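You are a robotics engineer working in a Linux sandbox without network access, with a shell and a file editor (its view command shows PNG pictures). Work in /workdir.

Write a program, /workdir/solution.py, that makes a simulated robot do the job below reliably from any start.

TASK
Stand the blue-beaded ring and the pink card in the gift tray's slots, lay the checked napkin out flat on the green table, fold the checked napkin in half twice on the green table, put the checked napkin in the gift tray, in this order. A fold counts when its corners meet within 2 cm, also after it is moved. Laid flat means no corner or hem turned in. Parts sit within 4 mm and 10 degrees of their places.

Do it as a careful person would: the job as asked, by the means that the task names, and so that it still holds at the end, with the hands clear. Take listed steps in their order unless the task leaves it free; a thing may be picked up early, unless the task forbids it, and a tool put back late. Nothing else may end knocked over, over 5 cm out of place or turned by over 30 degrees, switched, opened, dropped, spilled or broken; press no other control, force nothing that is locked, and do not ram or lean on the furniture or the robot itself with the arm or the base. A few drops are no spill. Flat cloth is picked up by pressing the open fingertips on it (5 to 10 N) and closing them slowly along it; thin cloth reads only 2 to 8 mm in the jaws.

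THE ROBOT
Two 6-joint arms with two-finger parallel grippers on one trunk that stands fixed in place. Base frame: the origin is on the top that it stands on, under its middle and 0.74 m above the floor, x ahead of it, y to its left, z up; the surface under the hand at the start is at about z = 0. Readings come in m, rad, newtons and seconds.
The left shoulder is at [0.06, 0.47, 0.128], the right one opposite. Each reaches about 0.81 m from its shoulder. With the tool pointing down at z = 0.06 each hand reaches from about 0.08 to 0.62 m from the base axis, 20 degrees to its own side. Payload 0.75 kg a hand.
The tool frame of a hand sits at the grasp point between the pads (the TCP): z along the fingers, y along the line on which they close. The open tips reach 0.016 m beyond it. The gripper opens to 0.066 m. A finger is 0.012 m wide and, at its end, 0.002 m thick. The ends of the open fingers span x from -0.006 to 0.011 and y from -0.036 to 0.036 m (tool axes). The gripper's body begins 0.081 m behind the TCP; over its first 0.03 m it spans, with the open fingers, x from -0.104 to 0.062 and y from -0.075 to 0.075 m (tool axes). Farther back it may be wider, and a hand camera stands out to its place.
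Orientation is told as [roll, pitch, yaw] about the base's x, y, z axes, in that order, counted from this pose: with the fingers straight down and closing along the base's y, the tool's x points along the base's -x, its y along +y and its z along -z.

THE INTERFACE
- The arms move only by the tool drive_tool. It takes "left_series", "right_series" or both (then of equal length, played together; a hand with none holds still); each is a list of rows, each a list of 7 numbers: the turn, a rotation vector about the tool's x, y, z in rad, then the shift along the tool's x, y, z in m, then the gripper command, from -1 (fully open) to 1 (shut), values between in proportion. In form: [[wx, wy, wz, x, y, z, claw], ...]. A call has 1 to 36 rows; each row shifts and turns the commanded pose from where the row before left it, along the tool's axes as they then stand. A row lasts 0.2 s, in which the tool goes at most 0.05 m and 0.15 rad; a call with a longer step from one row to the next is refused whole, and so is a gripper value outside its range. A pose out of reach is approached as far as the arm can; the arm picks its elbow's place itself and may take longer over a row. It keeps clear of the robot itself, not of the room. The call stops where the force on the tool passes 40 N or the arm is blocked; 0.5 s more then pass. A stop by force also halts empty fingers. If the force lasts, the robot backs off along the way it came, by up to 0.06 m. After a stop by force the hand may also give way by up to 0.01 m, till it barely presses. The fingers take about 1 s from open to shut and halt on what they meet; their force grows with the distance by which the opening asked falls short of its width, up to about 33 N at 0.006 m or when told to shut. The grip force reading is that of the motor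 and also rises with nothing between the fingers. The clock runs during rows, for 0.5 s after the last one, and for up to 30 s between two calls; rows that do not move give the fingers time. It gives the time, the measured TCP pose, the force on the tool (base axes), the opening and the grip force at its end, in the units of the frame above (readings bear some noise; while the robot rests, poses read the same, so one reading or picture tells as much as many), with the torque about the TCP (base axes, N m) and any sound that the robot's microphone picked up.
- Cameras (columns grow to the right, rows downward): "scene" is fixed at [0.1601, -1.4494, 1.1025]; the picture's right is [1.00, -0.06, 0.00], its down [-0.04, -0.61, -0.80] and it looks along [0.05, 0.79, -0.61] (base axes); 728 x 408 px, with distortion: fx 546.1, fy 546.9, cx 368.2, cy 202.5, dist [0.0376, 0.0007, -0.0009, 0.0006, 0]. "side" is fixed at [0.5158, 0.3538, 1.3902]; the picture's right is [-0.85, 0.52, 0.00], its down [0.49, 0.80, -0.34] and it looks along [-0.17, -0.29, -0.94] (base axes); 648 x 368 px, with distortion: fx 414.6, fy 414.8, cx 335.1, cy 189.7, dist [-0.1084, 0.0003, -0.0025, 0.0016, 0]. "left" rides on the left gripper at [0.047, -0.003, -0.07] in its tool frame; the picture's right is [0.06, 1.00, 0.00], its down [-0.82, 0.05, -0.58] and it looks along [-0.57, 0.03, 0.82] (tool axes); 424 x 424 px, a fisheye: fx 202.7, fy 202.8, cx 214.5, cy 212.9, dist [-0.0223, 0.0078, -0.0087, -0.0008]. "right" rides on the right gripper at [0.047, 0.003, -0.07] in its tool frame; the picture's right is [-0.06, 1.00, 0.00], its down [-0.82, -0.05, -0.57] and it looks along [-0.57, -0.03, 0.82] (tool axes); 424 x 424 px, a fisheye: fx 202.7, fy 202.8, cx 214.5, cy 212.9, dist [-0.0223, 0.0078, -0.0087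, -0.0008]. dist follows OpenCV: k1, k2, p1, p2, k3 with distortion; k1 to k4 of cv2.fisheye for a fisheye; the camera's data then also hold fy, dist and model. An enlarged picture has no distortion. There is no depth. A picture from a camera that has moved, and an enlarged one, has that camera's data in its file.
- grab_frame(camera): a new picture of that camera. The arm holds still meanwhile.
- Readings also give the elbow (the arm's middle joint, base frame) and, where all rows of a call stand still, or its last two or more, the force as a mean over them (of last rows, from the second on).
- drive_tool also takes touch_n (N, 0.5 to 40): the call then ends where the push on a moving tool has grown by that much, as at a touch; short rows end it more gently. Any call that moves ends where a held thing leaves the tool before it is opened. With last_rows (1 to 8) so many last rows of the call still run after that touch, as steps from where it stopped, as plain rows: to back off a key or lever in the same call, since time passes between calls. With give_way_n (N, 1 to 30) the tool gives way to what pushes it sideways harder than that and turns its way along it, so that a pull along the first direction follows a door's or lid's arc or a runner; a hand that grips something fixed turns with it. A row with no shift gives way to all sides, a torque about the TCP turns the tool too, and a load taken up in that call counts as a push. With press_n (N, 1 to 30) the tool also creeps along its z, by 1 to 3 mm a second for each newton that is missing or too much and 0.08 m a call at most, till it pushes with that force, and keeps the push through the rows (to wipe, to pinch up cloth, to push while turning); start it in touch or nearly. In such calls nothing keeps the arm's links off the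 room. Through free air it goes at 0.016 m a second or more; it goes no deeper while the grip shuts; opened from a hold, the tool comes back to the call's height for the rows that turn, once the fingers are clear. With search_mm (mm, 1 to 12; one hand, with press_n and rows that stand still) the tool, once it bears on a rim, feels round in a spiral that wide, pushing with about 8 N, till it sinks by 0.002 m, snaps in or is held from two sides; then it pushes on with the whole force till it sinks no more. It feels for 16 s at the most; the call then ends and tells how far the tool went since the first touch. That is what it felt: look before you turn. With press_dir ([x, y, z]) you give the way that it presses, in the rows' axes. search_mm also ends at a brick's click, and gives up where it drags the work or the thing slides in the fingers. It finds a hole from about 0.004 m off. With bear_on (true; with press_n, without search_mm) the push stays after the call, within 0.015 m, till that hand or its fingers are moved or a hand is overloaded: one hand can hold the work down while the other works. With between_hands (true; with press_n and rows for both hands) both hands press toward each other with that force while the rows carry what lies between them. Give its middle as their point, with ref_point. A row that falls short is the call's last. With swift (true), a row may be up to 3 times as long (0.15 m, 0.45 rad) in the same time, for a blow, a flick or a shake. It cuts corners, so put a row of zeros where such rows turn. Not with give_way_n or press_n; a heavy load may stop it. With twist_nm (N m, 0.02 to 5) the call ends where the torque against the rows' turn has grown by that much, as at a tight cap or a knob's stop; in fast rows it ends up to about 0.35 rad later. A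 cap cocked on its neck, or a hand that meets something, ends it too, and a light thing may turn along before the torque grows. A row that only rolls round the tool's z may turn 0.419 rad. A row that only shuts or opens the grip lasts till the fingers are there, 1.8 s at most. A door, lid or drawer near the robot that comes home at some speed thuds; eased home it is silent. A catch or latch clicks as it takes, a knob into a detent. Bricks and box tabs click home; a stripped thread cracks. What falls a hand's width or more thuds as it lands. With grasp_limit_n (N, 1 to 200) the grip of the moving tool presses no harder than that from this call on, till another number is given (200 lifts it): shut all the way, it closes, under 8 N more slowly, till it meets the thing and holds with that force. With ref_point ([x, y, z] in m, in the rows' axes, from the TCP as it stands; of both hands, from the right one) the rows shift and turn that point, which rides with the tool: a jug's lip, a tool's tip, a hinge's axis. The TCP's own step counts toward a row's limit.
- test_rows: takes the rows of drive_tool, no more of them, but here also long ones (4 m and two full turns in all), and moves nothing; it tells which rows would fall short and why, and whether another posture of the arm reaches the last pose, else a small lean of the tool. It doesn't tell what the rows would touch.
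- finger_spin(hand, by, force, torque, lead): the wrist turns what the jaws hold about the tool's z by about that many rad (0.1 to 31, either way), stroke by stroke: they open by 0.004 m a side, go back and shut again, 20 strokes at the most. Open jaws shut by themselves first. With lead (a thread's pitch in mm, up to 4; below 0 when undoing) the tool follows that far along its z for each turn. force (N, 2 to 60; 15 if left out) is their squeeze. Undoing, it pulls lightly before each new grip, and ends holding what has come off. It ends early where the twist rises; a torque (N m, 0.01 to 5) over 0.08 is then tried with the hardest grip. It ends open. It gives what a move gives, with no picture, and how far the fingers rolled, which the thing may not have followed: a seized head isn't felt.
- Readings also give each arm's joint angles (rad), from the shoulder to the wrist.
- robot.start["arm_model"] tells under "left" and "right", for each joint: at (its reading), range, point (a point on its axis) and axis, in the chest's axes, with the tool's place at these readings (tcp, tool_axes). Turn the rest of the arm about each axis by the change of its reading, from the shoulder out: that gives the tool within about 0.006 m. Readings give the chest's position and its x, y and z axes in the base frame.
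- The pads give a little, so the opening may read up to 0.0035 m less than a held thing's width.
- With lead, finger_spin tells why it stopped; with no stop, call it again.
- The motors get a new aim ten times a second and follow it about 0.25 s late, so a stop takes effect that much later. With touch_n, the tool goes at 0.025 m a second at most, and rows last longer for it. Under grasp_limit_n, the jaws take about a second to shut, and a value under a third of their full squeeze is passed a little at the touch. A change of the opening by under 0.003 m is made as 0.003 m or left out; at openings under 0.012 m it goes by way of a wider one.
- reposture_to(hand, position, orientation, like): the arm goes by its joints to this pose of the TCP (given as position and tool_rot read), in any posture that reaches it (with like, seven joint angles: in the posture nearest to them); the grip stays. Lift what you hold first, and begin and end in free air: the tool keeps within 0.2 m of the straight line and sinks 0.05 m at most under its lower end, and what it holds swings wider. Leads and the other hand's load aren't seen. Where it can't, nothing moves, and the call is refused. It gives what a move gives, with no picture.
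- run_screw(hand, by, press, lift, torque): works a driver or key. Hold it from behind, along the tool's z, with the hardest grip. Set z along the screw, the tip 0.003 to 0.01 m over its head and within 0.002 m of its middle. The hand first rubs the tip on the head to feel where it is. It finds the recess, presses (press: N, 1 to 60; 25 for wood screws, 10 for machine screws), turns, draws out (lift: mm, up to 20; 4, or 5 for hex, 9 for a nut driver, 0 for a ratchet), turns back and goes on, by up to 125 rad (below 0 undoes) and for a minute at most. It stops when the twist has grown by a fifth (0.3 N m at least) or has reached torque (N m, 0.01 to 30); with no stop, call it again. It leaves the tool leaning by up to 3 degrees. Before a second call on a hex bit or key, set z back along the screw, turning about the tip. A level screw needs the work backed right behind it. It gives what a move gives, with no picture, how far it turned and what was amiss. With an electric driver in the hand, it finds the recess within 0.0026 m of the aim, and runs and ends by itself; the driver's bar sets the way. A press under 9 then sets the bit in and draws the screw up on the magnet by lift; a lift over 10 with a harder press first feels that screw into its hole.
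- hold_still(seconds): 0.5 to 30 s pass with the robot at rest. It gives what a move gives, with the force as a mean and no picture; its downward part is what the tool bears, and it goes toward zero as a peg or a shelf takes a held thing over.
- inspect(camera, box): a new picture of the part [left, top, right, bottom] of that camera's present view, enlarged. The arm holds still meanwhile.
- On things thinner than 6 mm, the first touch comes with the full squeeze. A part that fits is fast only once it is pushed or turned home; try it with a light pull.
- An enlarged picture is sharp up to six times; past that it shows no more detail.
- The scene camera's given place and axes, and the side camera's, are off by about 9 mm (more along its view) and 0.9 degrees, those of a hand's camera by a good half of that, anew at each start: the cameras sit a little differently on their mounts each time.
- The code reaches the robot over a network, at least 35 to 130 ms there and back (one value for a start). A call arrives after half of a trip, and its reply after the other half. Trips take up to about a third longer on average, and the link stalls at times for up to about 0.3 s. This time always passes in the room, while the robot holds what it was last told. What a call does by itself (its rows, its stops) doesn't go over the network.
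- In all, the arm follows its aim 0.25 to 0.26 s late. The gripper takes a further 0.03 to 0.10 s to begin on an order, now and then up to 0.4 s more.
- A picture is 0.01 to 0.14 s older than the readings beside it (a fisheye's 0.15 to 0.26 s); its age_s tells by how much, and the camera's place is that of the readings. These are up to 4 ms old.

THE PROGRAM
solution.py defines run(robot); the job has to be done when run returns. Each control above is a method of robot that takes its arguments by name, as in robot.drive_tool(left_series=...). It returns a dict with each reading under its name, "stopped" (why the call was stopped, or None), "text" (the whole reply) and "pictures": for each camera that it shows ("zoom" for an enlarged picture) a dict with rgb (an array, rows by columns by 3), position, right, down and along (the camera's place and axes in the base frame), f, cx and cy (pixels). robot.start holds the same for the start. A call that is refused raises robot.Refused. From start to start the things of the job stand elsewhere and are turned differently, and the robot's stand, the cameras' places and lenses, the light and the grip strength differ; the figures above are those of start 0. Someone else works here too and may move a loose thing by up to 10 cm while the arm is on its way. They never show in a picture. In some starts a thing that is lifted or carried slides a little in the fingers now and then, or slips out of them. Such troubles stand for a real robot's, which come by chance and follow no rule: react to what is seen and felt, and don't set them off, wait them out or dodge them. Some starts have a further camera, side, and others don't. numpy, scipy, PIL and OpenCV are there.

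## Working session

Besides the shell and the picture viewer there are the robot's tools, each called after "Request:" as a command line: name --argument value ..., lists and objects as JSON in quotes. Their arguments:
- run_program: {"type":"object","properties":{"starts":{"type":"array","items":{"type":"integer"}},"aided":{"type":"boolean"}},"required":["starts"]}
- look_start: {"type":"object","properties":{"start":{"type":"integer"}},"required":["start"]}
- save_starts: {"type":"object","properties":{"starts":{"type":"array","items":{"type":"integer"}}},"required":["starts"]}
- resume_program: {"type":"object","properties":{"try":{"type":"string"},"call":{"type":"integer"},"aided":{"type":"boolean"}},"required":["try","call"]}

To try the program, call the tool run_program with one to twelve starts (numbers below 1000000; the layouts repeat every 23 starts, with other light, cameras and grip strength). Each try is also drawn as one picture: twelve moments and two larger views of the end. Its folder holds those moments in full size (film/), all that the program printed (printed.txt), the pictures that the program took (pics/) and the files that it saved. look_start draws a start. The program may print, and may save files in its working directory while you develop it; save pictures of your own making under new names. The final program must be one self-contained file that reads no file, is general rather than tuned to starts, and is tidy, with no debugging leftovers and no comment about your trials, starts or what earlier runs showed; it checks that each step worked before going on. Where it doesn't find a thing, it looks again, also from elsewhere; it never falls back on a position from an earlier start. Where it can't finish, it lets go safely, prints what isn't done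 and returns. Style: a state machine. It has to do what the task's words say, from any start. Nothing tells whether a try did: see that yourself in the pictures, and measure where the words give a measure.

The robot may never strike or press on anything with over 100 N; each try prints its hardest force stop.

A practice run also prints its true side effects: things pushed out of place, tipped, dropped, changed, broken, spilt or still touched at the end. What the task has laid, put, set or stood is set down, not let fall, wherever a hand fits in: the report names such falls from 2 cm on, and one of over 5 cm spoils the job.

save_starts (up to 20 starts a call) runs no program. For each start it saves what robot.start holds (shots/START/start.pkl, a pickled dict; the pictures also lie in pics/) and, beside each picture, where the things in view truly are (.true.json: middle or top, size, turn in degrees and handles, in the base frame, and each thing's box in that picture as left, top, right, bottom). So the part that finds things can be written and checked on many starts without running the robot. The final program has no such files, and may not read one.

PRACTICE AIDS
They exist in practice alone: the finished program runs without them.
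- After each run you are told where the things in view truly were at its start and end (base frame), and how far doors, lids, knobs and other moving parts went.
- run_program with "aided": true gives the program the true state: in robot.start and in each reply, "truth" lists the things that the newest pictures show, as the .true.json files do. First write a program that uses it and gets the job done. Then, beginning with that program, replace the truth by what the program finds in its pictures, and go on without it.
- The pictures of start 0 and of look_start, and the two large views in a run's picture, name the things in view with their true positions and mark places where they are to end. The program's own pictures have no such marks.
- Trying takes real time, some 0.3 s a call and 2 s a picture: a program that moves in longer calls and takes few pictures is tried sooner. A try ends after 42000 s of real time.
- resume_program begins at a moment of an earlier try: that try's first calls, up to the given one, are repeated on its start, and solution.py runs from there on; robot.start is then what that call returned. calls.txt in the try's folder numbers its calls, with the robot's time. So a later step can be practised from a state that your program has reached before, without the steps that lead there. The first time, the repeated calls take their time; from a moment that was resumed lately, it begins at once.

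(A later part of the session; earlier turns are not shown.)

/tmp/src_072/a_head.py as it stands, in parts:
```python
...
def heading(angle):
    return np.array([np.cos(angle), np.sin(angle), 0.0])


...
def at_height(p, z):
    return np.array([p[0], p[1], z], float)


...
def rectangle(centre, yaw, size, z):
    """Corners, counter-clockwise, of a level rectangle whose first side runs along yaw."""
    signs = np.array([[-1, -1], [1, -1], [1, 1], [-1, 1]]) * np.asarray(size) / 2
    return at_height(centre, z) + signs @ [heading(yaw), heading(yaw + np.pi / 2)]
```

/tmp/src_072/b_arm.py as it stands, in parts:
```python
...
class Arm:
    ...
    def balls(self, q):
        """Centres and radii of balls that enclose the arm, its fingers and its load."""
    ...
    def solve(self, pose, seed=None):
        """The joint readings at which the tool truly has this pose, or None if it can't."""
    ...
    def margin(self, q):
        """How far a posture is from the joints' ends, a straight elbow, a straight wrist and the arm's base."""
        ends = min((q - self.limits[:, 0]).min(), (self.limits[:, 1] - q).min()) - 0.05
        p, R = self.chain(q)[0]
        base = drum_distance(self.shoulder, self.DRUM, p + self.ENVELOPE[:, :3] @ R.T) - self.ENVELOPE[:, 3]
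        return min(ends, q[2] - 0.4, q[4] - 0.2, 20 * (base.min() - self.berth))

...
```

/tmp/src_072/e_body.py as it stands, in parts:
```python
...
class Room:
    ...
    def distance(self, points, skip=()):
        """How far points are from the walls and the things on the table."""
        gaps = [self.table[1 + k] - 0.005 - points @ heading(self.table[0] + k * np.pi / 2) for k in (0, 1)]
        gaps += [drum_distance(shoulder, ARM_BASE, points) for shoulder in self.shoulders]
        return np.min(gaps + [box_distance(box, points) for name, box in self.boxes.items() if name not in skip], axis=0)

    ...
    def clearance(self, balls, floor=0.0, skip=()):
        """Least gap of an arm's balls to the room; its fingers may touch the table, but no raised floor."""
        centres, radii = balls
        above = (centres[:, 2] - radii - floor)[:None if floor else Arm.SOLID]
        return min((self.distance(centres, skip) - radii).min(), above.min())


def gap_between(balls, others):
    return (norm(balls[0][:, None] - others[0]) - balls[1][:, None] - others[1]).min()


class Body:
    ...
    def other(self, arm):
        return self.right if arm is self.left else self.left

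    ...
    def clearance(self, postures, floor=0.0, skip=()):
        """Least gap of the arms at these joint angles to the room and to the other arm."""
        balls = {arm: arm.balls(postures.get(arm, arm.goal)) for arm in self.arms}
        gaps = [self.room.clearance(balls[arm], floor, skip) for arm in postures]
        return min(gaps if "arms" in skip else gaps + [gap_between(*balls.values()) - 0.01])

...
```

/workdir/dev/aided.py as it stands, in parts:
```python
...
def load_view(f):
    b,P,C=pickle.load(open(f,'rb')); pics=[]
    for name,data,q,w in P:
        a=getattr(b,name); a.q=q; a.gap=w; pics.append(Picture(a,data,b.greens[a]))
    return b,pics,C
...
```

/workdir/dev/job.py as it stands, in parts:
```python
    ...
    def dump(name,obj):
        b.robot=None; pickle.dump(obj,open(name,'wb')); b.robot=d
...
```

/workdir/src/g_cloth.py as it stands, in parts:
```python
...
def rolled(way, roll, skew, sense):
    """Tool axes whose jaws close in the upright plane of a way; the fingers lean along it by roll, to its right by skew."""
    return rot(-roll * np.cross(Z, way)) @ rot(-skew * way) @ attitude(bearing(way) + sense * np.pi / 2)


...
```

View /workdir/pics/m.png

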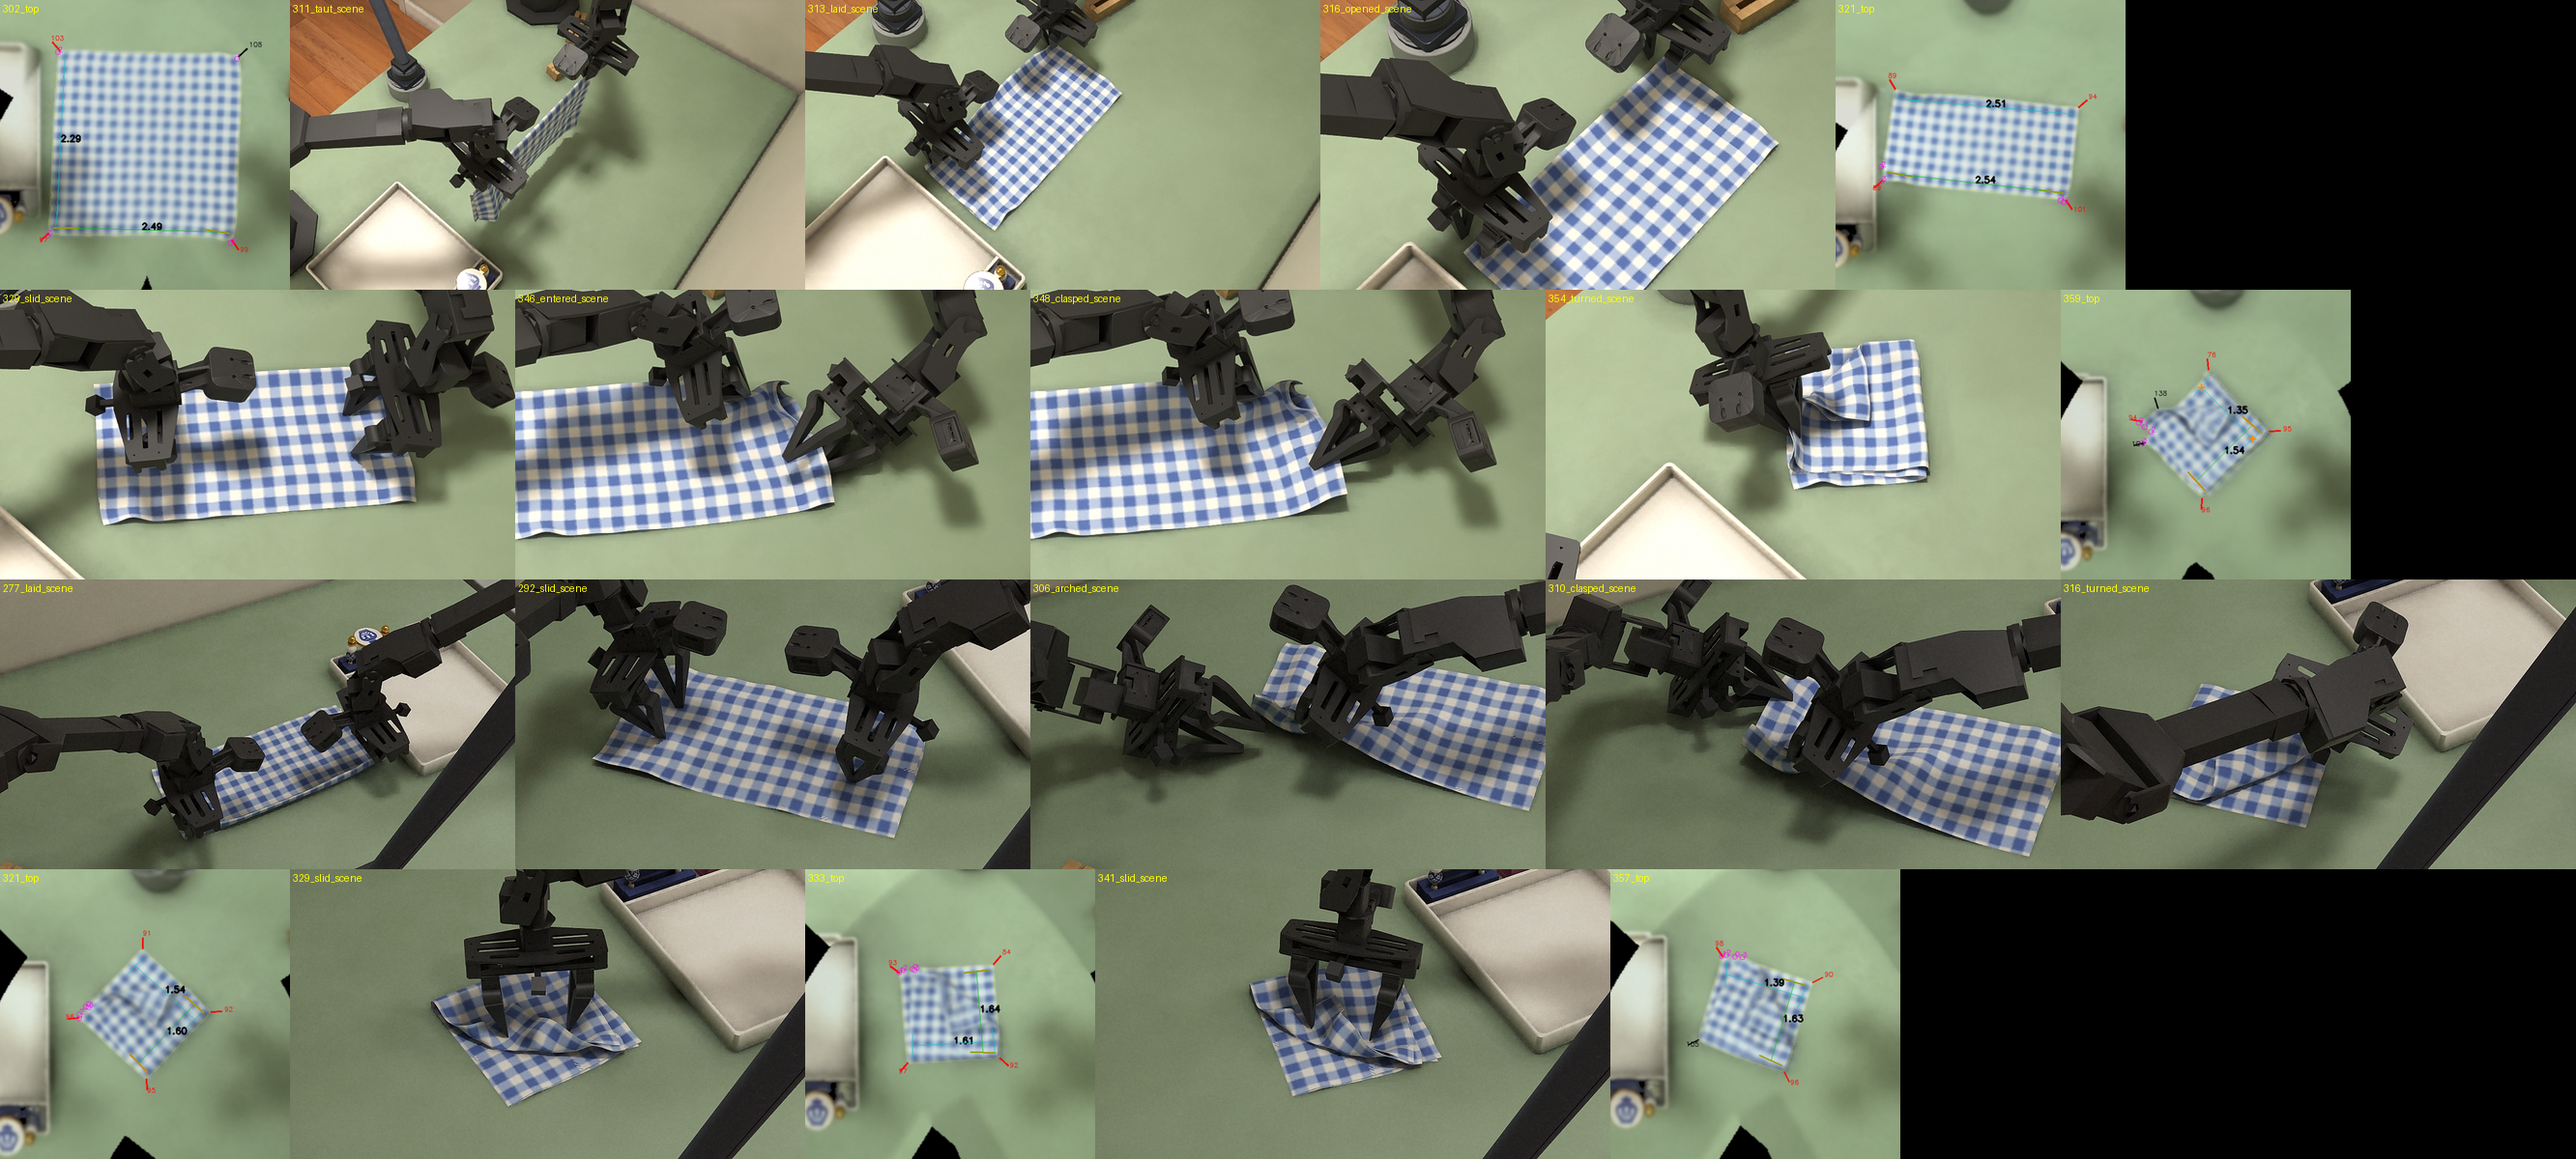

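```bash
cd /workdir && sed -n 1,200p src/b_arm.py; sed -n 60,136p src/a_head.py
```

```text
from a_head import *

# ---------------------------------------------------------------------------- arms


class Arm:
    """One arm: its kinematics, the errors of its readings, and what it was last told."""

    JOINTS = [0, 1, 3, 4, 5, 6]
    # Spread of the errors: joint zeros, place and tilt of the base, place and turn of the camera.
    SPREAD = np.array([0.03] * 6 + [0.003] * 3 + [0.003] * 2 + [0.006] * 3 + [0.007] * 3)
    STIFFNESS = np.array([200.0, 400.0, 190.0, 50.0, 50.0, 20.0])       # of the joints, N m per rad
    # Balls that enclose the gripper's body and camera: x, y, z from the fingertips, and radius.
    HAND = np.array([[0.045, 0.0, -0.09, 0.025], [-0.09, 0.0, -0.112, 0.022], [-0.045, 0.0, -0.125, 0.035],
                     [0.0, 0.055, -0.12, 0.03], [0.0, -0.055, -0.12, 0.03], [0.0, 0.0, -0.14, 0.045]])
    FINGER = np.array([[-0.005, 0.016, -0.068, 0.026], [-0.003, 0.011, -0.04, 0.018], [-0.001, 0.005, -0.015, 0.011]])
    SOLID = 16                                                          # so many balls come before the fingers'
    NO_BALLS = np.zeros((0, 4))
    # The robot keeps these balls of the hand out of a drum of this radius and height round the arm's base.
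    ENVELOPE = np.array([[x, side * y, z, radius] for side in (1, -1) for x, y, z, radius in (
        (-0.006, 0.034, -0.054, 0.023), (-0.067, 0.028, -0.117, 0.022), (0.029, 0.038, -0.102, 0.024))])
    DRUM = np.array([0.117, 0.083])

    def __init__(self, start, name):
        self.name = name
        self.side = 1 if name == "left" else -1
        model = start["arm_model"][name]
        chest, axes = np.array(start["chest position"]), np.array(start["chest axes"])
        self.zero = np.array(model["at"])[self.JOINTS]
        self.limits = np.array(model["range"])[self.JOINTS]
        self.points = np.array(model["point"])[self.JOINTS] @ axes + chest
        self.axes = unit(np.array(model["axis"])[self.JOINTS] @ axes)
        R = nearest_rotation((np.array(model["tool_axes"]) @ axes).T)
        self.tool = Pose(np.array(model["tcp"]) @ axes + chest + R @ TIP, R)
        self.shoulder = self.points[1]
        self.errors = np.zeros(len(self.SPREAD))
        self.read(start)
        self.mount = compose(inverse(self.reading), camera_pose(start["pictures"][name]))
        self.bias, self.push = np.zeros(6), np.zeros(3)
        self.berth = 0.008                  # that the hand gives the drum
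        self.cargo = None                   # the rigid thing in the hand
        self.width = OPEN if self.gap > OPEN - 0.003 else self.gap
        self.take_reading_as_command()

    def read(self, reply):
        R = Rotation.from_euler("xyz", reply[self.name + "_tool_rot"]).as_matrix() @ DOWN
        self.reading = Pose(reply[self.name + "_position"] + R @ TIP, R)
        self.q = self.joints_of(self.reading, np.array(reply[self.name + "_joint angles"])[self.JOINTS])
        self.gap = reply[self.name + "_grip_width"]
        self.force = np.array(reply.get(self.name + "_mean force", reply[self.name + "_force"]))

    def take_reading_as_command(self):
        self.command, self.goal, self.way = self.reading, self.q, np.zeros(6)

    def chain(self, q):
        """Tool pose, and a point and the direction of each joint's axis, at these joint angles."""
        R, t = np.eye(3), np.zeros(3)
        points, axes = np.empty((6, 3)), np.empty((6, 3))
        for j in range(6):
            points[j], axes[j] = R @ self.points[j] + t, R @ self.axes[j]
            R = R @ rot(self.axes[j] * (q[j] - self.zero[j]))
            t = points[j] - R @ self.points[j]
        return Pose(R @ self.tool.p + t, R @ self.tool.R), points, axes

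    def invert(self, pose, seed):
        """Joint angles next to the seed that come nearest to a pose, and by how much they miss it."""
        q = np.array(seed, float)
        for _ in range(25):
            (p, R), points, axes = self.chain(q)
            miss = np.r_[pose.p - p, 0.2 * rotvec(pose.R @ R.T)]
            if norm(miss) < 1e-6:
                break
            J = np.r_[np.cross(axes, p - points).T, 0.2 * axes.T]
            step = np.linalg.solve(J.T @ J + 1e-6 * np.eye(6), J.T @ miss)
            q += step * min(1.0, 0.5 / np.abs(step).max())
        return q, norm(miss)

    def joints_of(self, reading, seed):
        q, miss = self.invert(reading, seed)
        return q if miss < 1e-4 and np.abs(q - seed).max() < 0.005 else np.array(seed)

    def pose_at(self, q, errors=None):
        """Where the tool truly is when the joints read q."""
        e = self.errors if errors is None else errors
        p, R = self.chain(q + e[:6])[0]
        tilt = rot([e[9], e[10], 0.0])
        return Pose(self.shoulder + tilt @ (p - self.shoulder) + e[6:9], tilt @ R)

    def mount_with(self, errors):
        return Pose(self.mount.p + errors[11:14], rot(errors[14:17]) @ self.mount.R)

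    def camera_at(self, q, errors=None):
        e = self.errors if errors is None else errors
        return compose(self.pose_at(q, e), self.mount_with(e))

    @property
    def parked(self):
        """Joint angles at which the arm is out of the other one's way."""
        return self.solve(self.upright(np.array([0.34, 0.44 * self.side, 0.24]), -0.5 * self.side))

    @property
    def load(self):
        """Balls round the cargo."""
        return self.cargo.balls if self.cargo else self.NO_BALLS

    @property
    def pose(self):
        return self.pose_at(self.q)

    @property
    def aim(self):
        return self.pose_at(self.goal)

    def balls(self, q):
        """Centres and radii of balls that enclose the arm, its fingers and its load."""
        (p, R), points, axes = self.chain(q + self.errors[:6])
        shoulder, elbow, wrist = points[[1, 2, 4]]
        knee = elbow + 0.06 * np.sign(self.axes[1] @ np.cross(self.tool.p - self.shoulder, Z)) * unit(
            np.cross(axes[1], elbow - shoulder))
        finger = self.FINGER + [0, self.width / 2, 0, 0]
        hand = np.r_[self.HAND, finger, finger * [1, -1, 1, 1], self.load]
        centres = np.r_[np.linspace(shoulder, knee, 5)[1:], np.linspace(elbow, wrist, 6), p + hand[:, :3] @ R.T]
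        return centres, np.r_[[0.045] * 10, hand[:, 3]]

    def posture_for(self, pose):
        """A first guess of the joint angles: elbow up, forearm unrolled, wrist bent down."""
        out = pose.p - 0.216 * pose.R[:, 2] - self.shoulder
        sense = self.axes[0, 2]
        q = np.array([sense * bearing(out), 0.0, 1.5, 0.0, 1.5, 0.0])
        R = self.chain(q)[0].R
        swing = np.cross(R[:, 2], pose.R[:, 2])
        R = rot(unit(swing) * np.arctan2(norm(swing), R[:, 2] @ pose.R[:, 2])) @ R
        q[5] = np.sign(self.axes[5] @ self.tool.R[:, 2]) * rotvec(R.T @ pose.R)[2]
        return q

    def solve(self, pose, seed=None):
        """The joint readings at which the tool truly has this pose, or None if it can't."""
        e = self.errors
        untilt = rot([-e[9], -e[10], 0.0])
        ideal = Pose(self.shoulder + untilt @ (pose.p - self.shoulder - e[6:9]), untilt @ pose.R)
        q, miss = self.invert(ideal, self.posture_for(ideal) if seed is None else seed + e[:6])
        q -= e[:6]
        if seed is None:
            q[5] = wrap(q[5])
        return q if miss < 1e-4 and self.margin(q) > 0 else None

    def upright(self, tip, yaw, least=0.0):
        """The pose at a point that leans outward no more than the arm needs to reach it."""
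        upper, fore, hand = norm(np.diff([self.shoulder, self.points[2], self.points[4], self.tool.p], axis=0))
        out, leans = tip - self.shoulder, np.arange(least, 1.75, 0.02)
        far, high = norm(out[:2]) - hand * np.sin(leans), out[2] + hand * np.cos(leans)
        span = np.hypot(far, high)
        dip = np.arccos(np.clip((span ** 2 + fore ** 2 - upper ** 2) / (2 * span * fore), -1, 1))
        bend = np.pi / 2 - leans + np.arctan2(high, far) - dip
        strain = np.maximum(span - upper - fore + 0.036, 0) * 30 + np.maximum(bend - self.limits[4, 1] + 0.2, 0)
        return Pose(np.asarray(tip, float), attitude(yaw, leans[np.argmin(strain + 0.3 * leans)], bearing(out)))

    def margin(self, q):
        """How far a posture is from the joints' ends, a straight elbow, a straight wrist and the arm's base."""
        ends = min((q - self.limits[:, 0]).min(), (self.limits[:, 1] - q).min()) - 0.05
        p, R = self.chain(q)[0]
        base = drum_distance(self.shoulder, self.DRUM, p + self.ENVELOPE[:, :3] @ R.T) - self.ENVELOPE[:, 3]
        return min(ends, q[2] - 0.4, q[4] - 0.2, 20 * (base.min() - self.berth))

    def lead(self, q):
        """By how much the joints' command has to lead them against sag and friction, and to push."""
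        (p, _), points, axes = self.chain(q)
        reach = norm((points[4] - self.shoulder)[:2])
        sag = np.array([0.0, -0.05 * reach, -0.0045, 0.0, -0.0015, 0.0])
        friction = np.array([0.0033, 0.009 + 0.018 * reach, 0.006, 0.0025, 0.003, 0.005])
        return self.bias + sag + self.way * friction + np.cross(axes, p - points) @ self.push / self.STIFFNESS

    def learn(self):
        """At rest in free air: take up a part of what the joints that moved fell short of their goal."""
        short = 0.6 * np.clip(self.goal - self.q, -0.02, 0.02) * (np.abs(self.way) == 1)
        self.bias, self.goal = self.bias + short, self.goal - short

    def order(self, q, width):
        """The pose to command next, so that the joints go to q, and the gripper's value for this width."""
        self.way = np.clip(self.way + (q - self.goal) / 0.001, -1, 1)
        self.goal, self.width = q, width
        self.command = self.chain(q + self.lead(q))[0]
        return self.command, np.clip(1 - 2 * width / OPEN, -1, 1)


def drive_row(old, new, claw):
    shift, turn = compose(inverse(old), new)
    return [float(v) for v in np.r_[rotvec(turn), shift + TIP - turn @ TIP, claw]]


def rows_between(a, b, step, turn):
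    """How many rows it takes from one pose to another."""
    return int(max(1, np.ceil(norm(b.p - a.p) / step), np.ceil(norm(rotvec(b.R @ a.R.T)) / turn)))


def camera_pose(data):
    axes = np.array([data["right"], data["down"], data["along"]], float)
    return Pose(np.array(data["position"], float), nearest_rotation(axes.T))
def rot(w):
    return cv2.Rodrigues(np.asarray(w, float))[0]


def rotvec(R):
    return Rotation.from_matrix(R).as_rotvec()


def nearest_rotation(M):
    u, _, v = np.linalg.svd(M)
    return u @ v


def wrap(angle, period=2 * np.pi):
    return (angle + period / 2) % period - period / 2


def heading(angle):
    return np.array([np.cos(angle), np.sin(angle), 0.0])


def bearing(v):
    return np.arctan2(v[1], v[0])


def at_height(p, z):
    return np.array([p[0], p[1], z], float)


def attitude(yaw, lean=0.0, toward=None):
    """Tool axes turned by yaw about the vertical, the fingers leaning toward a bearing."""
    toward = yaw if toward is None else toward
    return rot(lean * heading(toward - np.pi / 2)) @ rot(yaw * Z) @ DOWN


def yaw_of(R):
    """The yaw that attitude() takes to give these axes."""
    M = R @ DOWN
    return np.arctan2(M[1, 0] - M[0, 1], M[0, 0] + M[1, 1])


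def compose(a, b):
    """Pose b, told in a's axes, in the frame that a is told in."""
    return Pose(a.p + a.R @ b.p, a.R @ b.R)


def inverse(a):
    return Pose(-a.R.T @ a.p, a.R.T)


def shifted(pose, by):
    return Pose(pose.p + by, pose.R)


def backed(pose, by):
    """A hand's pose, drawn back along its fingers."""
    return shifted(pose, -by * pose.R[:, 2])


def blend(a, b, t):
    return Pose(a.p + (b.p - a.p) * t, rot(rotvec(b.R @ a.R.T) * t) @ a.R)


def outside(beyond):
    """Distance from a solid, given how far a point lies beyond its faces."""
    return norm(np.maximum(beyond, 0)) + np.minimum(beyond.max(-1), 0)


def drum_distance(centre, size, points):
    """Distance from an upright drum of some radius and height."""
    return outside(np.stack([norm((points - centre)[..., :2]), points[..., 2]], -1) - size)


def rectangle(centre, yaw, size, z):
    """Corners, counter-clockwise, of a level rectangle whose first side runs along yaw."""
    signs = np.array([[-1, -1], [1, -1], [1, 1], [-1, 1]]) * np.asarray(size) / 2
    return at_height(centre, z) + signs @ [heading(yaw), heading(yaw + np.pi / 2)]
```

```bash
cd /workdir && cat dev/lab.py dev/clasp.py dev/fake.py; ls runs/077_start61/*.pkl | tr '\n' ' '
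```

```text
"""dev: single cloth experiments from resumed moments"""
from exp import *
def old(robot,path):
    d,b,q=resume(robot,path)
    for a in b.arms: a.cargo=None; a.berth=0.008
    b.room.shoulders=[a.shoulder for a in b.arms]; b.room.frames={}; b.room.homes={}
    b.room.boxes['bed']=b.room.boxes.pop('gift tray')
    return d,b,q
def corners(d,cam='scene'):
    r=d.inspect(camera=cam,box=[200,60,520,340]) if cam=='scene' else d.inspect(camera=cam,box=[150,150,270,270])
    return np.array(d.truth['checked napkin']['own_corners'])
def mm(p): return str((np.asarray(p)*1e3).round().astype(int))
def lens(d,pairs):
    C=corners(d); return ' '.join('%.0f(z%.0f)'%(1e3*norm((C[i]-C[j])[:2]),1e3*max(C[i,2],C[j,2])) for i,j in pairs)
def down(b,poses,bite,force):
    b.travel({a:a.solve(hovering(a,poses[a],0.05)) if a in poses else a.parked for a in b.arms},widths=dict.fromkeys(poses,bite))
    b.move({a:shifted(p,0.01*Z) for a,p in poses.items()},step=0.025,rest=1,skip=['bed'])
    b.move(poses,step=0.008,rest=1,free=False,skip=['bed']); b.bear_down(list(poses),force)
def rise(b,arms,by,step=0.004):
    for a in arms: a.push=np.zeros(3)
    b.move({a:shifted(a.aim,by*Z) for a in arms},step=step,free=False,skip=['bed'])
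def two_layers(d,b,arm,x,y,across,bite,force,pairs,pace=0.006,shut=0.0,restore=True):
    pose=pinch_choices(b,arm,Grip(np.array([x,y,0]),across),[0])[0].pose
    s='x%.3f y%.3f bite %.3f F %d shut %.4f: '%(x,y,bite,force,shut)+lens(d,pairs)
    down(b,{arm:pose},bite,force); s+=' at '+mm(arm.pose.p)+' f%.0f'%arm.force[2]
    b.grip({arm:shut},pace=pace); s+=' | shut %.4f '%arm.gap+lens(d,pairs)
    rise(b,[arm],0.018); s+=' | %.4f'%arm.gap; rise(b,[arm],0.045,0.02); s+=' up %.4f '%arm.gap+lens(d,pairs)
    print(s)
    if restore:
        b.move({arm:shifted(pose,0.002*Z)},step=0.015,rest=1,free=False); b.bear_down([arm],5); b.grip({arm:OPEN},pace=0.01); rise(b,[arm],0.04,0.02)
def shot(d,tag,pic): keep(d,tag,pic)
def runno():
    import re; return int(re.search(r'runs/(\d+)_',os.getcwd()).group(1))
def close_look(d,b,arm,c,out,tag,r=0.05):
    eye=b.ranked(arm,[Pose(at_height(c+0.0*out,0.05),attitude(y,l)) for y in np.arange(-3,3,0.4) for l in(0,0.3,0.6)])[0]
    b.travel(b.alone(arm,eye.q),widths={arm:OPEN}); keep(d,tag,b.zoom(arm,c-0.02*out,r))
def slide(b,arm,by,step=0.008): b.move({arm:shifted(arm.aim,by)},step=step,free=False,skip=['bed'])
_old=old
def old(robot,path):
    d,b,q=_old(robot,path)
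    if type(robot).__name__=='Fake': robot.body=b; sys.stdout=sys.__stdout__
    return d,b,q
def runno():
    import re; return int(os.environ.get('RUN') or re.search(r'runs/(\d+)_',os.getcwd()).group(1))
def lean_of(pose): return np.arctan2(pose.R[:,2]@heading(yaw_of(pose.R)),-pose.R[2,2])
def shove(b,grips,goal,turn,force=4):
    mid=np.mean([g.p for g in grips.values()],0); best=[]
    for _,ch in compatible(b,{a:pinch_choices(b,a,g,[0])[:10] for a,g in grips.items()})[:12]:
        ends={a:level_choices(b,a,at_height(goal+rot(turn*Z)@(grips[a].p-mid),TOUCH),[yaw_of(c.pose.R)+turn],[0.0]) for a,c in ch.items()}
        for _,e in compatible(b,ends)[:2]:
            paths={a:[Pose(at_height(mid+t*(goal-mid)+rot(t*turn*Z)@(grips[a].p-mid),TOUCH),attitude(yaw_of(c.pose.R)+t*turn,lean_of(c.pose)*(1-t)+t*lean_of(e[a].pose))) for t in np.linspace(0,1,7)[1:]] for a,c in ch.items()}
            try: b.plan(paths,{a:c.q for a,c in ch.items()})
            except NoWay: continue
            down(b,{a:c.pose for a,c in ch.items()},0.048,force)
            dz={a:a.aim.p[2]-TOUCH for a in ch}
            b.follow({a:[shifted(p,dz[a]*Z) for p in P] for a,P in paths.items()},step=0.012,free=False); return
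    raise NoWay('shove')
def old_job(robot,path,folds,facing):
    d,b,q=old(robot,path); job=Job.__new__(Job); job.__dict__.update(body=b,room=b.room,left=b.left,right=b.right,visits=Counter(),done=3,unsure=set(),napkin=BENCH,top=None,folds=folds,facing=facing,used=[],tugs=0)
    job.note_tray(np.array([0.33,-0.33,0.0])); hook(d,job)
    if type(robot).__name__=='Fake': fake_tops(job)
    return d,b,job
class FakeTop(TopView):
    def __init__(s,c,yaw,size): s.c=rectangle(c,yaw,size,0.002); s.middle=s.c.mean(0); s.outline=s.c; s.area=np.prod(size)
    def quad(s): return Quad(s.c,norm(np.roll(s.c,-1,0)-s.c),0.002,np.zeros(4))
def fake_tops(job):
    HOOK[0]=lambda tag,*a: print(tag,*[x for x in a if isinstance(x,(str,Exception))]) if tag in('state','trouble') else None
    def see(b,near):
        if job.visits['stow_napkin']: return FakeTop(job.room.boxes['bed'].centre,0,(0.17,0.17))
        return FakeTop(near,bearing(job.facing),(0.17 if job.folds else 0.34,0.34 if job.folds<2 else 0.17))
    i_job.see_napkin=see; i_job.find_tray=lambda b,t:t
def at_view(robot,path,folds,facing,first):
    """go on from an overview; first is any checkpoint of that start"""
    d=begin(robot); _,d.start,T,*_=pickle.load(open(first,'rb')); d.truth={**T,**d.truth}; d.n=int(os.path.basename(path)[:3])
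    b,pics,C=load_view(path); b.robot=d; d.body=b
    if type(robot).__name__=='Fake': robot.body=b; sys.stdout=sys.__stdout__
    job=Job.__new__(Job); job.__dict__.update(body=b,room=b.room,left=b.left,right=b.right,visits=Counter(),done=3,unsure=set(),napkin=BENCH,top=TopView(pics,b.room),folds=folds,facing=facing,used=[],tugs=0)
    job.note_tray(np.array([0.33,-0.33,0.0])); hook(d,job)
    if type(robot).__name__=='Fake': fake_tops(job)
    return d,b,job
"""dev: tunnel and flat clasp"""
from lab import *
def tunnels(d,b,specs,force=5):
    """specs: arm -> (corner, along, inward, outer, bite, left, inset, tilt)"""
    ch={a:pinch_choices(b,a,Grip(c+(o+w/2)*u+ins*v,bearing(u)),[0])[:14] for a,(c,u,v,o,w,w1,ins,tilt) in specs.items()}
    ch=compatible(b,ch)[0][1]
    poses={a:Pose(c.pose.p+0.002*Z,rot(specs[a][7]*np.cross(Z,-specs[a][1]))@c.pose.R) for a,c in ch.items()}
    b.travel({a:a.solve(hovering(a,poses[a],0.05)) if a in poses else a.parked for a in b.arms},widths={a:specs[a][4] for a in poses})
    press(b,poses,force)
    n=3; tr={}
    for a in poses:
        w0,w1=specs[a][4:6]; u=specs[a][1]; W=np.linspace(w0,w1,n+1)[1:]; W=np.r_[W,W[-1]]
        tr[a]=list(zip(b.plan({a:[shifted(a.aim,u*(w0-w)/2) for w in W]},{a:a.goal})[a],W))
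    b.play(tr,free=False)
    print('tunnel',[(mm(a.pose.p),a.gap,round(lean_of(a.pose),2)) for a in poses],*map(mm,corners(d)))
    for a in poses: a.push=np.zeros(3)
    b.follow({a:[shifted(a.aim,0.006*Z),shifted(a.aim,0.045*Z)] for a in poses},step=0.015,skip=['bed'])
    return {a:c+(o+w-w1/2)*u for a,(c,u,v,o,w,w1,ins,tilt) in specs.items()}
def shovel_pose(b,a,mouth,inward,depth,roll,width,z=0.003):
    n=inward*np.cos(roll)+Z*np.sin(roll); w=a.width; a.width=width
    ch=b.ranked(a,[Pose(at_height(mouth+depth*inward,z)+n*width/2,attitude(bearing(inward)+s*np.pi/2,roll,bearing(inward))) for s in(1,-1)],skip=['bed']); a.width=w
    return ch[0].pose,n
def enter(d,b,mouths,inwards,depth,roll,width=OPEN,look=True):
    P={a:shovel_pose(b,a,m,inwards[a],depth,roll,width)[0] for a,m in mouths.items()}
    out={a:shifted(P[a],-(depth+0.012)*inwards[a]) for a in P}
    b.travel({a:a.solve(shifted(out[a],0.04*Z)) if a in P else a.parked for a in b.arms},widths=dict.fromkeys(P,width))
    b.move(out,step=0.012,rest=1); b.settle(out,0.0012,2)
    for a in P if look else (): keep(d,'mouth',b.zoom(a,at_height(mouths[a],0.01),0.045))
    b.move(P,step=0.005,rest=1,free=False)
    print('in',[mm(a.pose.p-P[a].p) for a in P],*map(mm,corners(d)))
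    for a in P if look else (): keep(d,'in',b.zoom(a,at_height(mouths[a],0.01),0.045))
    return P
def direct(d,b,a,mouth,inward,roll,force,depth=0.016,width=OPEN,twist=0.0,tag='dir',step=0.005,lift=0.03):
    P,n=shovel_pose(b,a,mouth,inward,-0.012,roll,width,0.004)
    if twist:
        low=P.p-n*width/2; T=rot(twist*inward); P=Pose(low+T@(P.p-low)+0.006*abs(twist)*Z,T@P.R)
    b.travel({a:a.solve(shifted(P,0.03*Z)),b.other(a):b.other(a).parked},widths={a:width})
    b.move({a:P},step=0.012,rest=1); b.bear_down([a],force); z=(a.pose.p-n*width/2)[2]
    b.move({a:shifted(a.aim,(depth+0.012)*inward)},step=step,rest=1,free=False)
    s='%s roll %.2f F %d twist %.2f low z %.1f at %s'%(tag,roll,force,twist,z*1e3,mm(a.pose.p-n*width/2))
    keep(d,tag+'in',b.zoom(a,at_height(mouth+0.01*inward,0.005),0.035)); C=corners(d)
    a.push=np.zeros(3); b.grip({a:0.0},pace=0.013)
    C2=corners(d); print(s,*map(mm,C[:2]),'| shut',a.gap,*map(mm,C2[:2]))
    keep(d,tag+'shut',b.zoom(a,a.pose.p,0.04))
    b.grip({a:0.05},pace=0.015); b.move({a:shifted(a.aim,-0.04*inward+0.005*Z)},step=0.012)
"""a kinematic stand-in for the robot: checks that plans run"""
import sys,pickle,json,glob
sys.path[:0]=['/workdir/src','/workdir/dev']
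from e_body import *
class Fake:
    class Refused(Exception): pass
    def __init__(s,k):
        s.start=pickle.load(open(f'/workdir/shots/{k}/start.pkl','rb')); s.t=0
        T={}
        for f in glob.glob(f'/workdir/shots/{k}/**/*.true.json',recursive=True):
            j=json.load(open(f)); j=j if isinstance(j,list) else j.get('things',j)
            for t in j: T[t['name']+('_top' if 'top' in t else '')]=t
        s.start['truth']=list(T.values())
        s.arms={n:Arm(s.start,n) for n in('left','right')}; s.q={n:a.q for n,a in s.arms.items()}; s.cmd={n:a.reading for n,a in s.arms.items()}; s.w={n:OPEN for n in s.arms}
        s.body=None
    def reply(s,**k):
        r=dict(stopped=None,text='',t=s.t,pictures={},**k)
        for n,a in s.arms.items():
            q=s.q[n]
            if s.body: q=getattr(s.body,n).goal
            p,R=a.chain(q)[0]
            r[n+'_position']=list(p-R@TIP); r[n+'_tool_rot']=list(Rotation.from_matrix(R@DOWN).as_euler('xyz')); r[n+'_joint angles']=list(np.insert(q,2,0)); r[n+'_grip_width']=max(s.w[n],0.003); r[n+'_force']=[0,0,0]
        return r
    def drive_tool(s,**k):
        for n,a in s.arms.items():
            for r in k.get(n+'_series',[]):
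                r=np.array(r); assert norm(r[:3])<=0.15 and norm(r[3:6])<=0.05 and abs(r[6])<=1,r
                s.w[n]=(1-r[6])/2*OPEN
        s.t+=0.6+0.2*max(len(v) for n,v in k.items() if n.endswith('series'))
        return s.reply()
    def reposture_to(s,**k): return s.reply()
    def hold_still(s,seconds): s.t+=seconds; return s.reply()
    def grab_frame(s,camera):
        r=s.reply(); r['pictures'][camera]=s.start['pictures'][camera]; return r
    def inspect(s,camera,box):
        r=s.reply(); r['pictures']['zoom']=s.start['pictures'][camera]; return r
runs/077_start61/c000.pkl runs/077_start61/c033.pkl runs/077_start61/c048.pkl runs/077_start61/c074.pkl runs/077_start61/c089.pkl runs/077_start61/c123.pkl runs/077_start61/c125.pkl runs/077_start61/c140.pkl runs/077_start61/c150.pkl runs/077_start61/c167.pkl runs/077_start61/c186.pkl runs/077_start61/c213.pkl runs/077_start61/c221.pkl runs/077_start61/c240.pkl runs/077_start61/c266.pkl runs/077_start61/c285.pkl runs/077_start61/c296.pkl runs/077_start61/c321.pkl runs/077_start61/c333.pkl runs/077_start61/c345.pkl runs/077_start61/c357.pkl runs/077_start61/c369.pkl runs/077_start61/c380.pkl runs/077_start61/c392.pkl runs/077_start61/c404.pkl runs/077_start61/c416.pkl runs/077_start61/c428.pkl runs/077_start61/c440.pkl runs/077_start61/c451.pkl runs/077_start61/c463.pkl runs/077_start61/c475.pkl runs/077_start61/c491.pkl 
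```

```bash
cd /workdir && cat > /tmp/stations.py <<'E'
import sys; sys.path[:0]=['/workdir','/workdir/dev','/workdir/src']
from job import *
from multiprocessing import Pool
b,pics,C=load_view('/workdir/runs/077_start61/v/285_top.pkl')
for k in('block','stand'): b.room.boxes.pop(k,None)
for a in b.arms: a.errors=a.errors*0
W,Ln=0.17,0.34
deep,high=CLASP/2*np.array([np.cos(SCOOP),np.sin(SCOOP)])+[0.018,0.007]
def P(O,way,out,along,inset,z,roll,skew,sense):
    # skew>0: the fingers lean toward the spine
    s=np.sign(out@np.cross(way,Z))
    return Pose(at_height(O+along*way+inset*out,z),rolled(way,roll,-s*skew*-1,sense))
def ok(a,pose,w,seed=None):
    a.width=w; q=a.solve(pose,seed)
    if q is None: return None
    r=b.room.clearance(a.balls(q),skip=['bed'])
    return None if r<0.004 else (q,a.balls(q),min(a.margin(q),0.3),r)
def station(arg):
    cn,hand,th,cx,cy=arg; Cm=getattr(b,cn); H=b.other(Cm); way=heading(np.radians(th)); out=hand*np.cross(Z,way)
    c=np.array([cx,cy,0]); O=c-Ln/2*way-W/2*out
    if b.room.distance(rectangle(c,np.radians(th),(Ln,W),0),['bed']).min()<0.015: return
    best=None
    for sc in(1,-1):
      cs=[]
      for k in(0,0.2,0.4,0.6,-0.2,-0.4):
        r=[ok(Cm,P(O,way,out,*x,k,sc),CLASP) for x in((deep,0.08,high,SCOOP),)]
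        if r[0] is None: continue
        r+=[ok(Cm,P(O,way,out,*x,k,sc),w,r[0][0]) for x,w in(((deep-0.025,0.08,high,SCOOP),CLASP),((deep,0.03,high,SCOOP),CLASP))]
        if None not in r: cs.append((k,r))
      if not cs: continue
      ce=[]
      for last in(-0.4,-0.2,0.0,0.2):
        for k in(0,0.2,0.4,0.6,-0.2,-0.4):
            r=ok(Cm,P(O,way,out,Ln-0.021,0.03,0.02,last,k,sc),0.04)
            if r and abs(r[0][5]-cs[0][1][0][0][5])<3: ce.append((last,k,r))
      if not ce: continue
      for sh in(1,-1):
        hs=[];he=[]
        for k in(0,-0.2,-0.4,-0.6,0.2,0.4,-0.75):
            r=[ok(H,P(O,way,out,*x,0,k,sh),w) for x,w in(((0.015,W-0.013,0.005),0.054),((0.05,W-0.04,0.08),0))]
            if None not in r: hs.append((k,r))
            r=ok(H,P(O,way,out,Ln-0.03,W-0.013,0.01,0,k,sh),0.03)
            if r: he.append((k,r))
        if not hs or not he: continue
        S=[(abs(k1)+0.5*abs(k2)+np.exp(-g/0.02)+sum(np.exp(-x[2]/0.15)+np.exp(-x[3]/0.015) for x in(r1[0],r1[1],r2[0]))/2,k1,k2,g) for k1,r1 in cs for k2,r2 in hs for g in[min(gap_between(r1[0][1],r2[1][1]),gap_between(r1[2][1],r2[0][1]))-0.012] if g>0]
        E=[(1.5*(last+0.4)+0.5*abs(k1)+0.5*abs(k2)+np.exp(-g/0.02)+sum(np.exp(-x[2]/0.15)+np.exp(-x[3]/0.015) for x in(r1,r2))/2,last,k1,k2,g) for last,k1,r1 in ce for k2,r2 in he for g in[gap_between(r1[1],r2[1])-0.012] if g>0]
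        if S and E:
            s,e=min(S),min(E); t=(s[0]+e[0],arg,sc,sh,np.round(s[1:],3).tolist(),np.round(e[1:],3).tolist())
            if best is None or t<best: best=t
    return best
if __name__=='__main__':
    print(P(np.zeros(3),X,Y,0,0,0,0,0.4,1).R[:,2])
    args=[(cn,h,th,cx,cy) for cn in('right','left') for h in(1,-1) for th in range(-180,180,15) for cx in(0.28,0.31,0.34,0.37) for cy in(-0.06,-0.02,0.02,0.06,0.1)]
    with Pool(2) as p: R=[r for r in p.imap_unordered(station,args,8) if r]
    pickle.dump(R,open('/tmp/stations.pkl','wb')); seen=set()
    for r in sorted(R):
        if r[1][:3] not in seen: seen.add(r[1][:3]); print('%.2f'%r[0],*r[1:],sum(x[1][:3]==r[1][:3] for x in R))
E
OMP_NUM_THREADS=1 OPENBLAS_NUM_THREADS=1 timeout 560 python /tmp/stations.py
```

```text
[ 0.      0.3894 -0.9211]
2.01 ('left', -1, 0, 0.37, 0.06) -1 -1 [0.2, -0.2, 0.024] [-0.4, 0.6, -0.4, 0.075] 6
2.03 ('right', 1, 0, 0.37, -0.06) 1 1 [0.2, -0.2, 0.024] [-0.4, 0.6, -0.4, 0.075] 3
2.23 ('left', -1, -15, 0.31, 0.1) -1 1 [0.2, -0.2, 0.018] [-0.4, 0.6, -0.4, 0.044] 11
2.26 ('left', 1, -165, 0.28, 0.06) 1 1 [0.4, -0.4, 0.034] [-0.4, 0.6, 0.0, 0.05] 8
2.49 ('right', 1, 15, 0.31, -0.06) 1 -1 [0.4, -0.2, 0.029] [-0.4, 0.6, -0.4, 0.044] 5
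2.55 ('left', -1, -30, 0.31, 0.1) -1 1 [0.2, -0.2, 0.018] [-0.2, 0.6, -0.4, 0.03] 12
2.77 ('right', -1, 150, 0.31, 0.06) -1 -1 [0.4, -0.2, 0.031] [-0.2, 0.2, -0.6, 0.031] 6
2.79 ('right', -1, 135, 0.28, 0.1) -1 -1 [0.2, -0.2, 0.024] [0.2, 0.4, -0.4, 0.036] 2
2.96 ('right', 1, 30, 0.34, -0.02) 1 1 [0.0, -0.4, 0.019] [0.2, 0.6, -0.4, 0.063] 4
2.97 ('left', 1, -180, 0.28, 0.1) 1 1 [0.6, -0.4, 0.039] [-0.4, 0.4, -0.4, 0.05] 1
3.22 ('left', -1, -45, 0.34, 0.1) 1 1 [0.4, -0.4, 0.037] [0.2, 0.4, -0.4, 0.028] 6
3.27 ('left', -1, -60, 0.31, 0.06) 1 -1 [0.2, -0.4, 0.032] [0.2, 0.0, -0.6, 0.034] 2
3.34 ('left', 1, -150, 0.28, -0.02) 1 1 [0.2, -0.4, 0.027] [0.2, 0.4, -0.2, 0.021] 1
3.46 ('right', -1, 165, 0.28, 0.02) -1 -1 [0.6, 0.0, 0.031] [0.2, 0.4, -0.4, 0.036] 3
```

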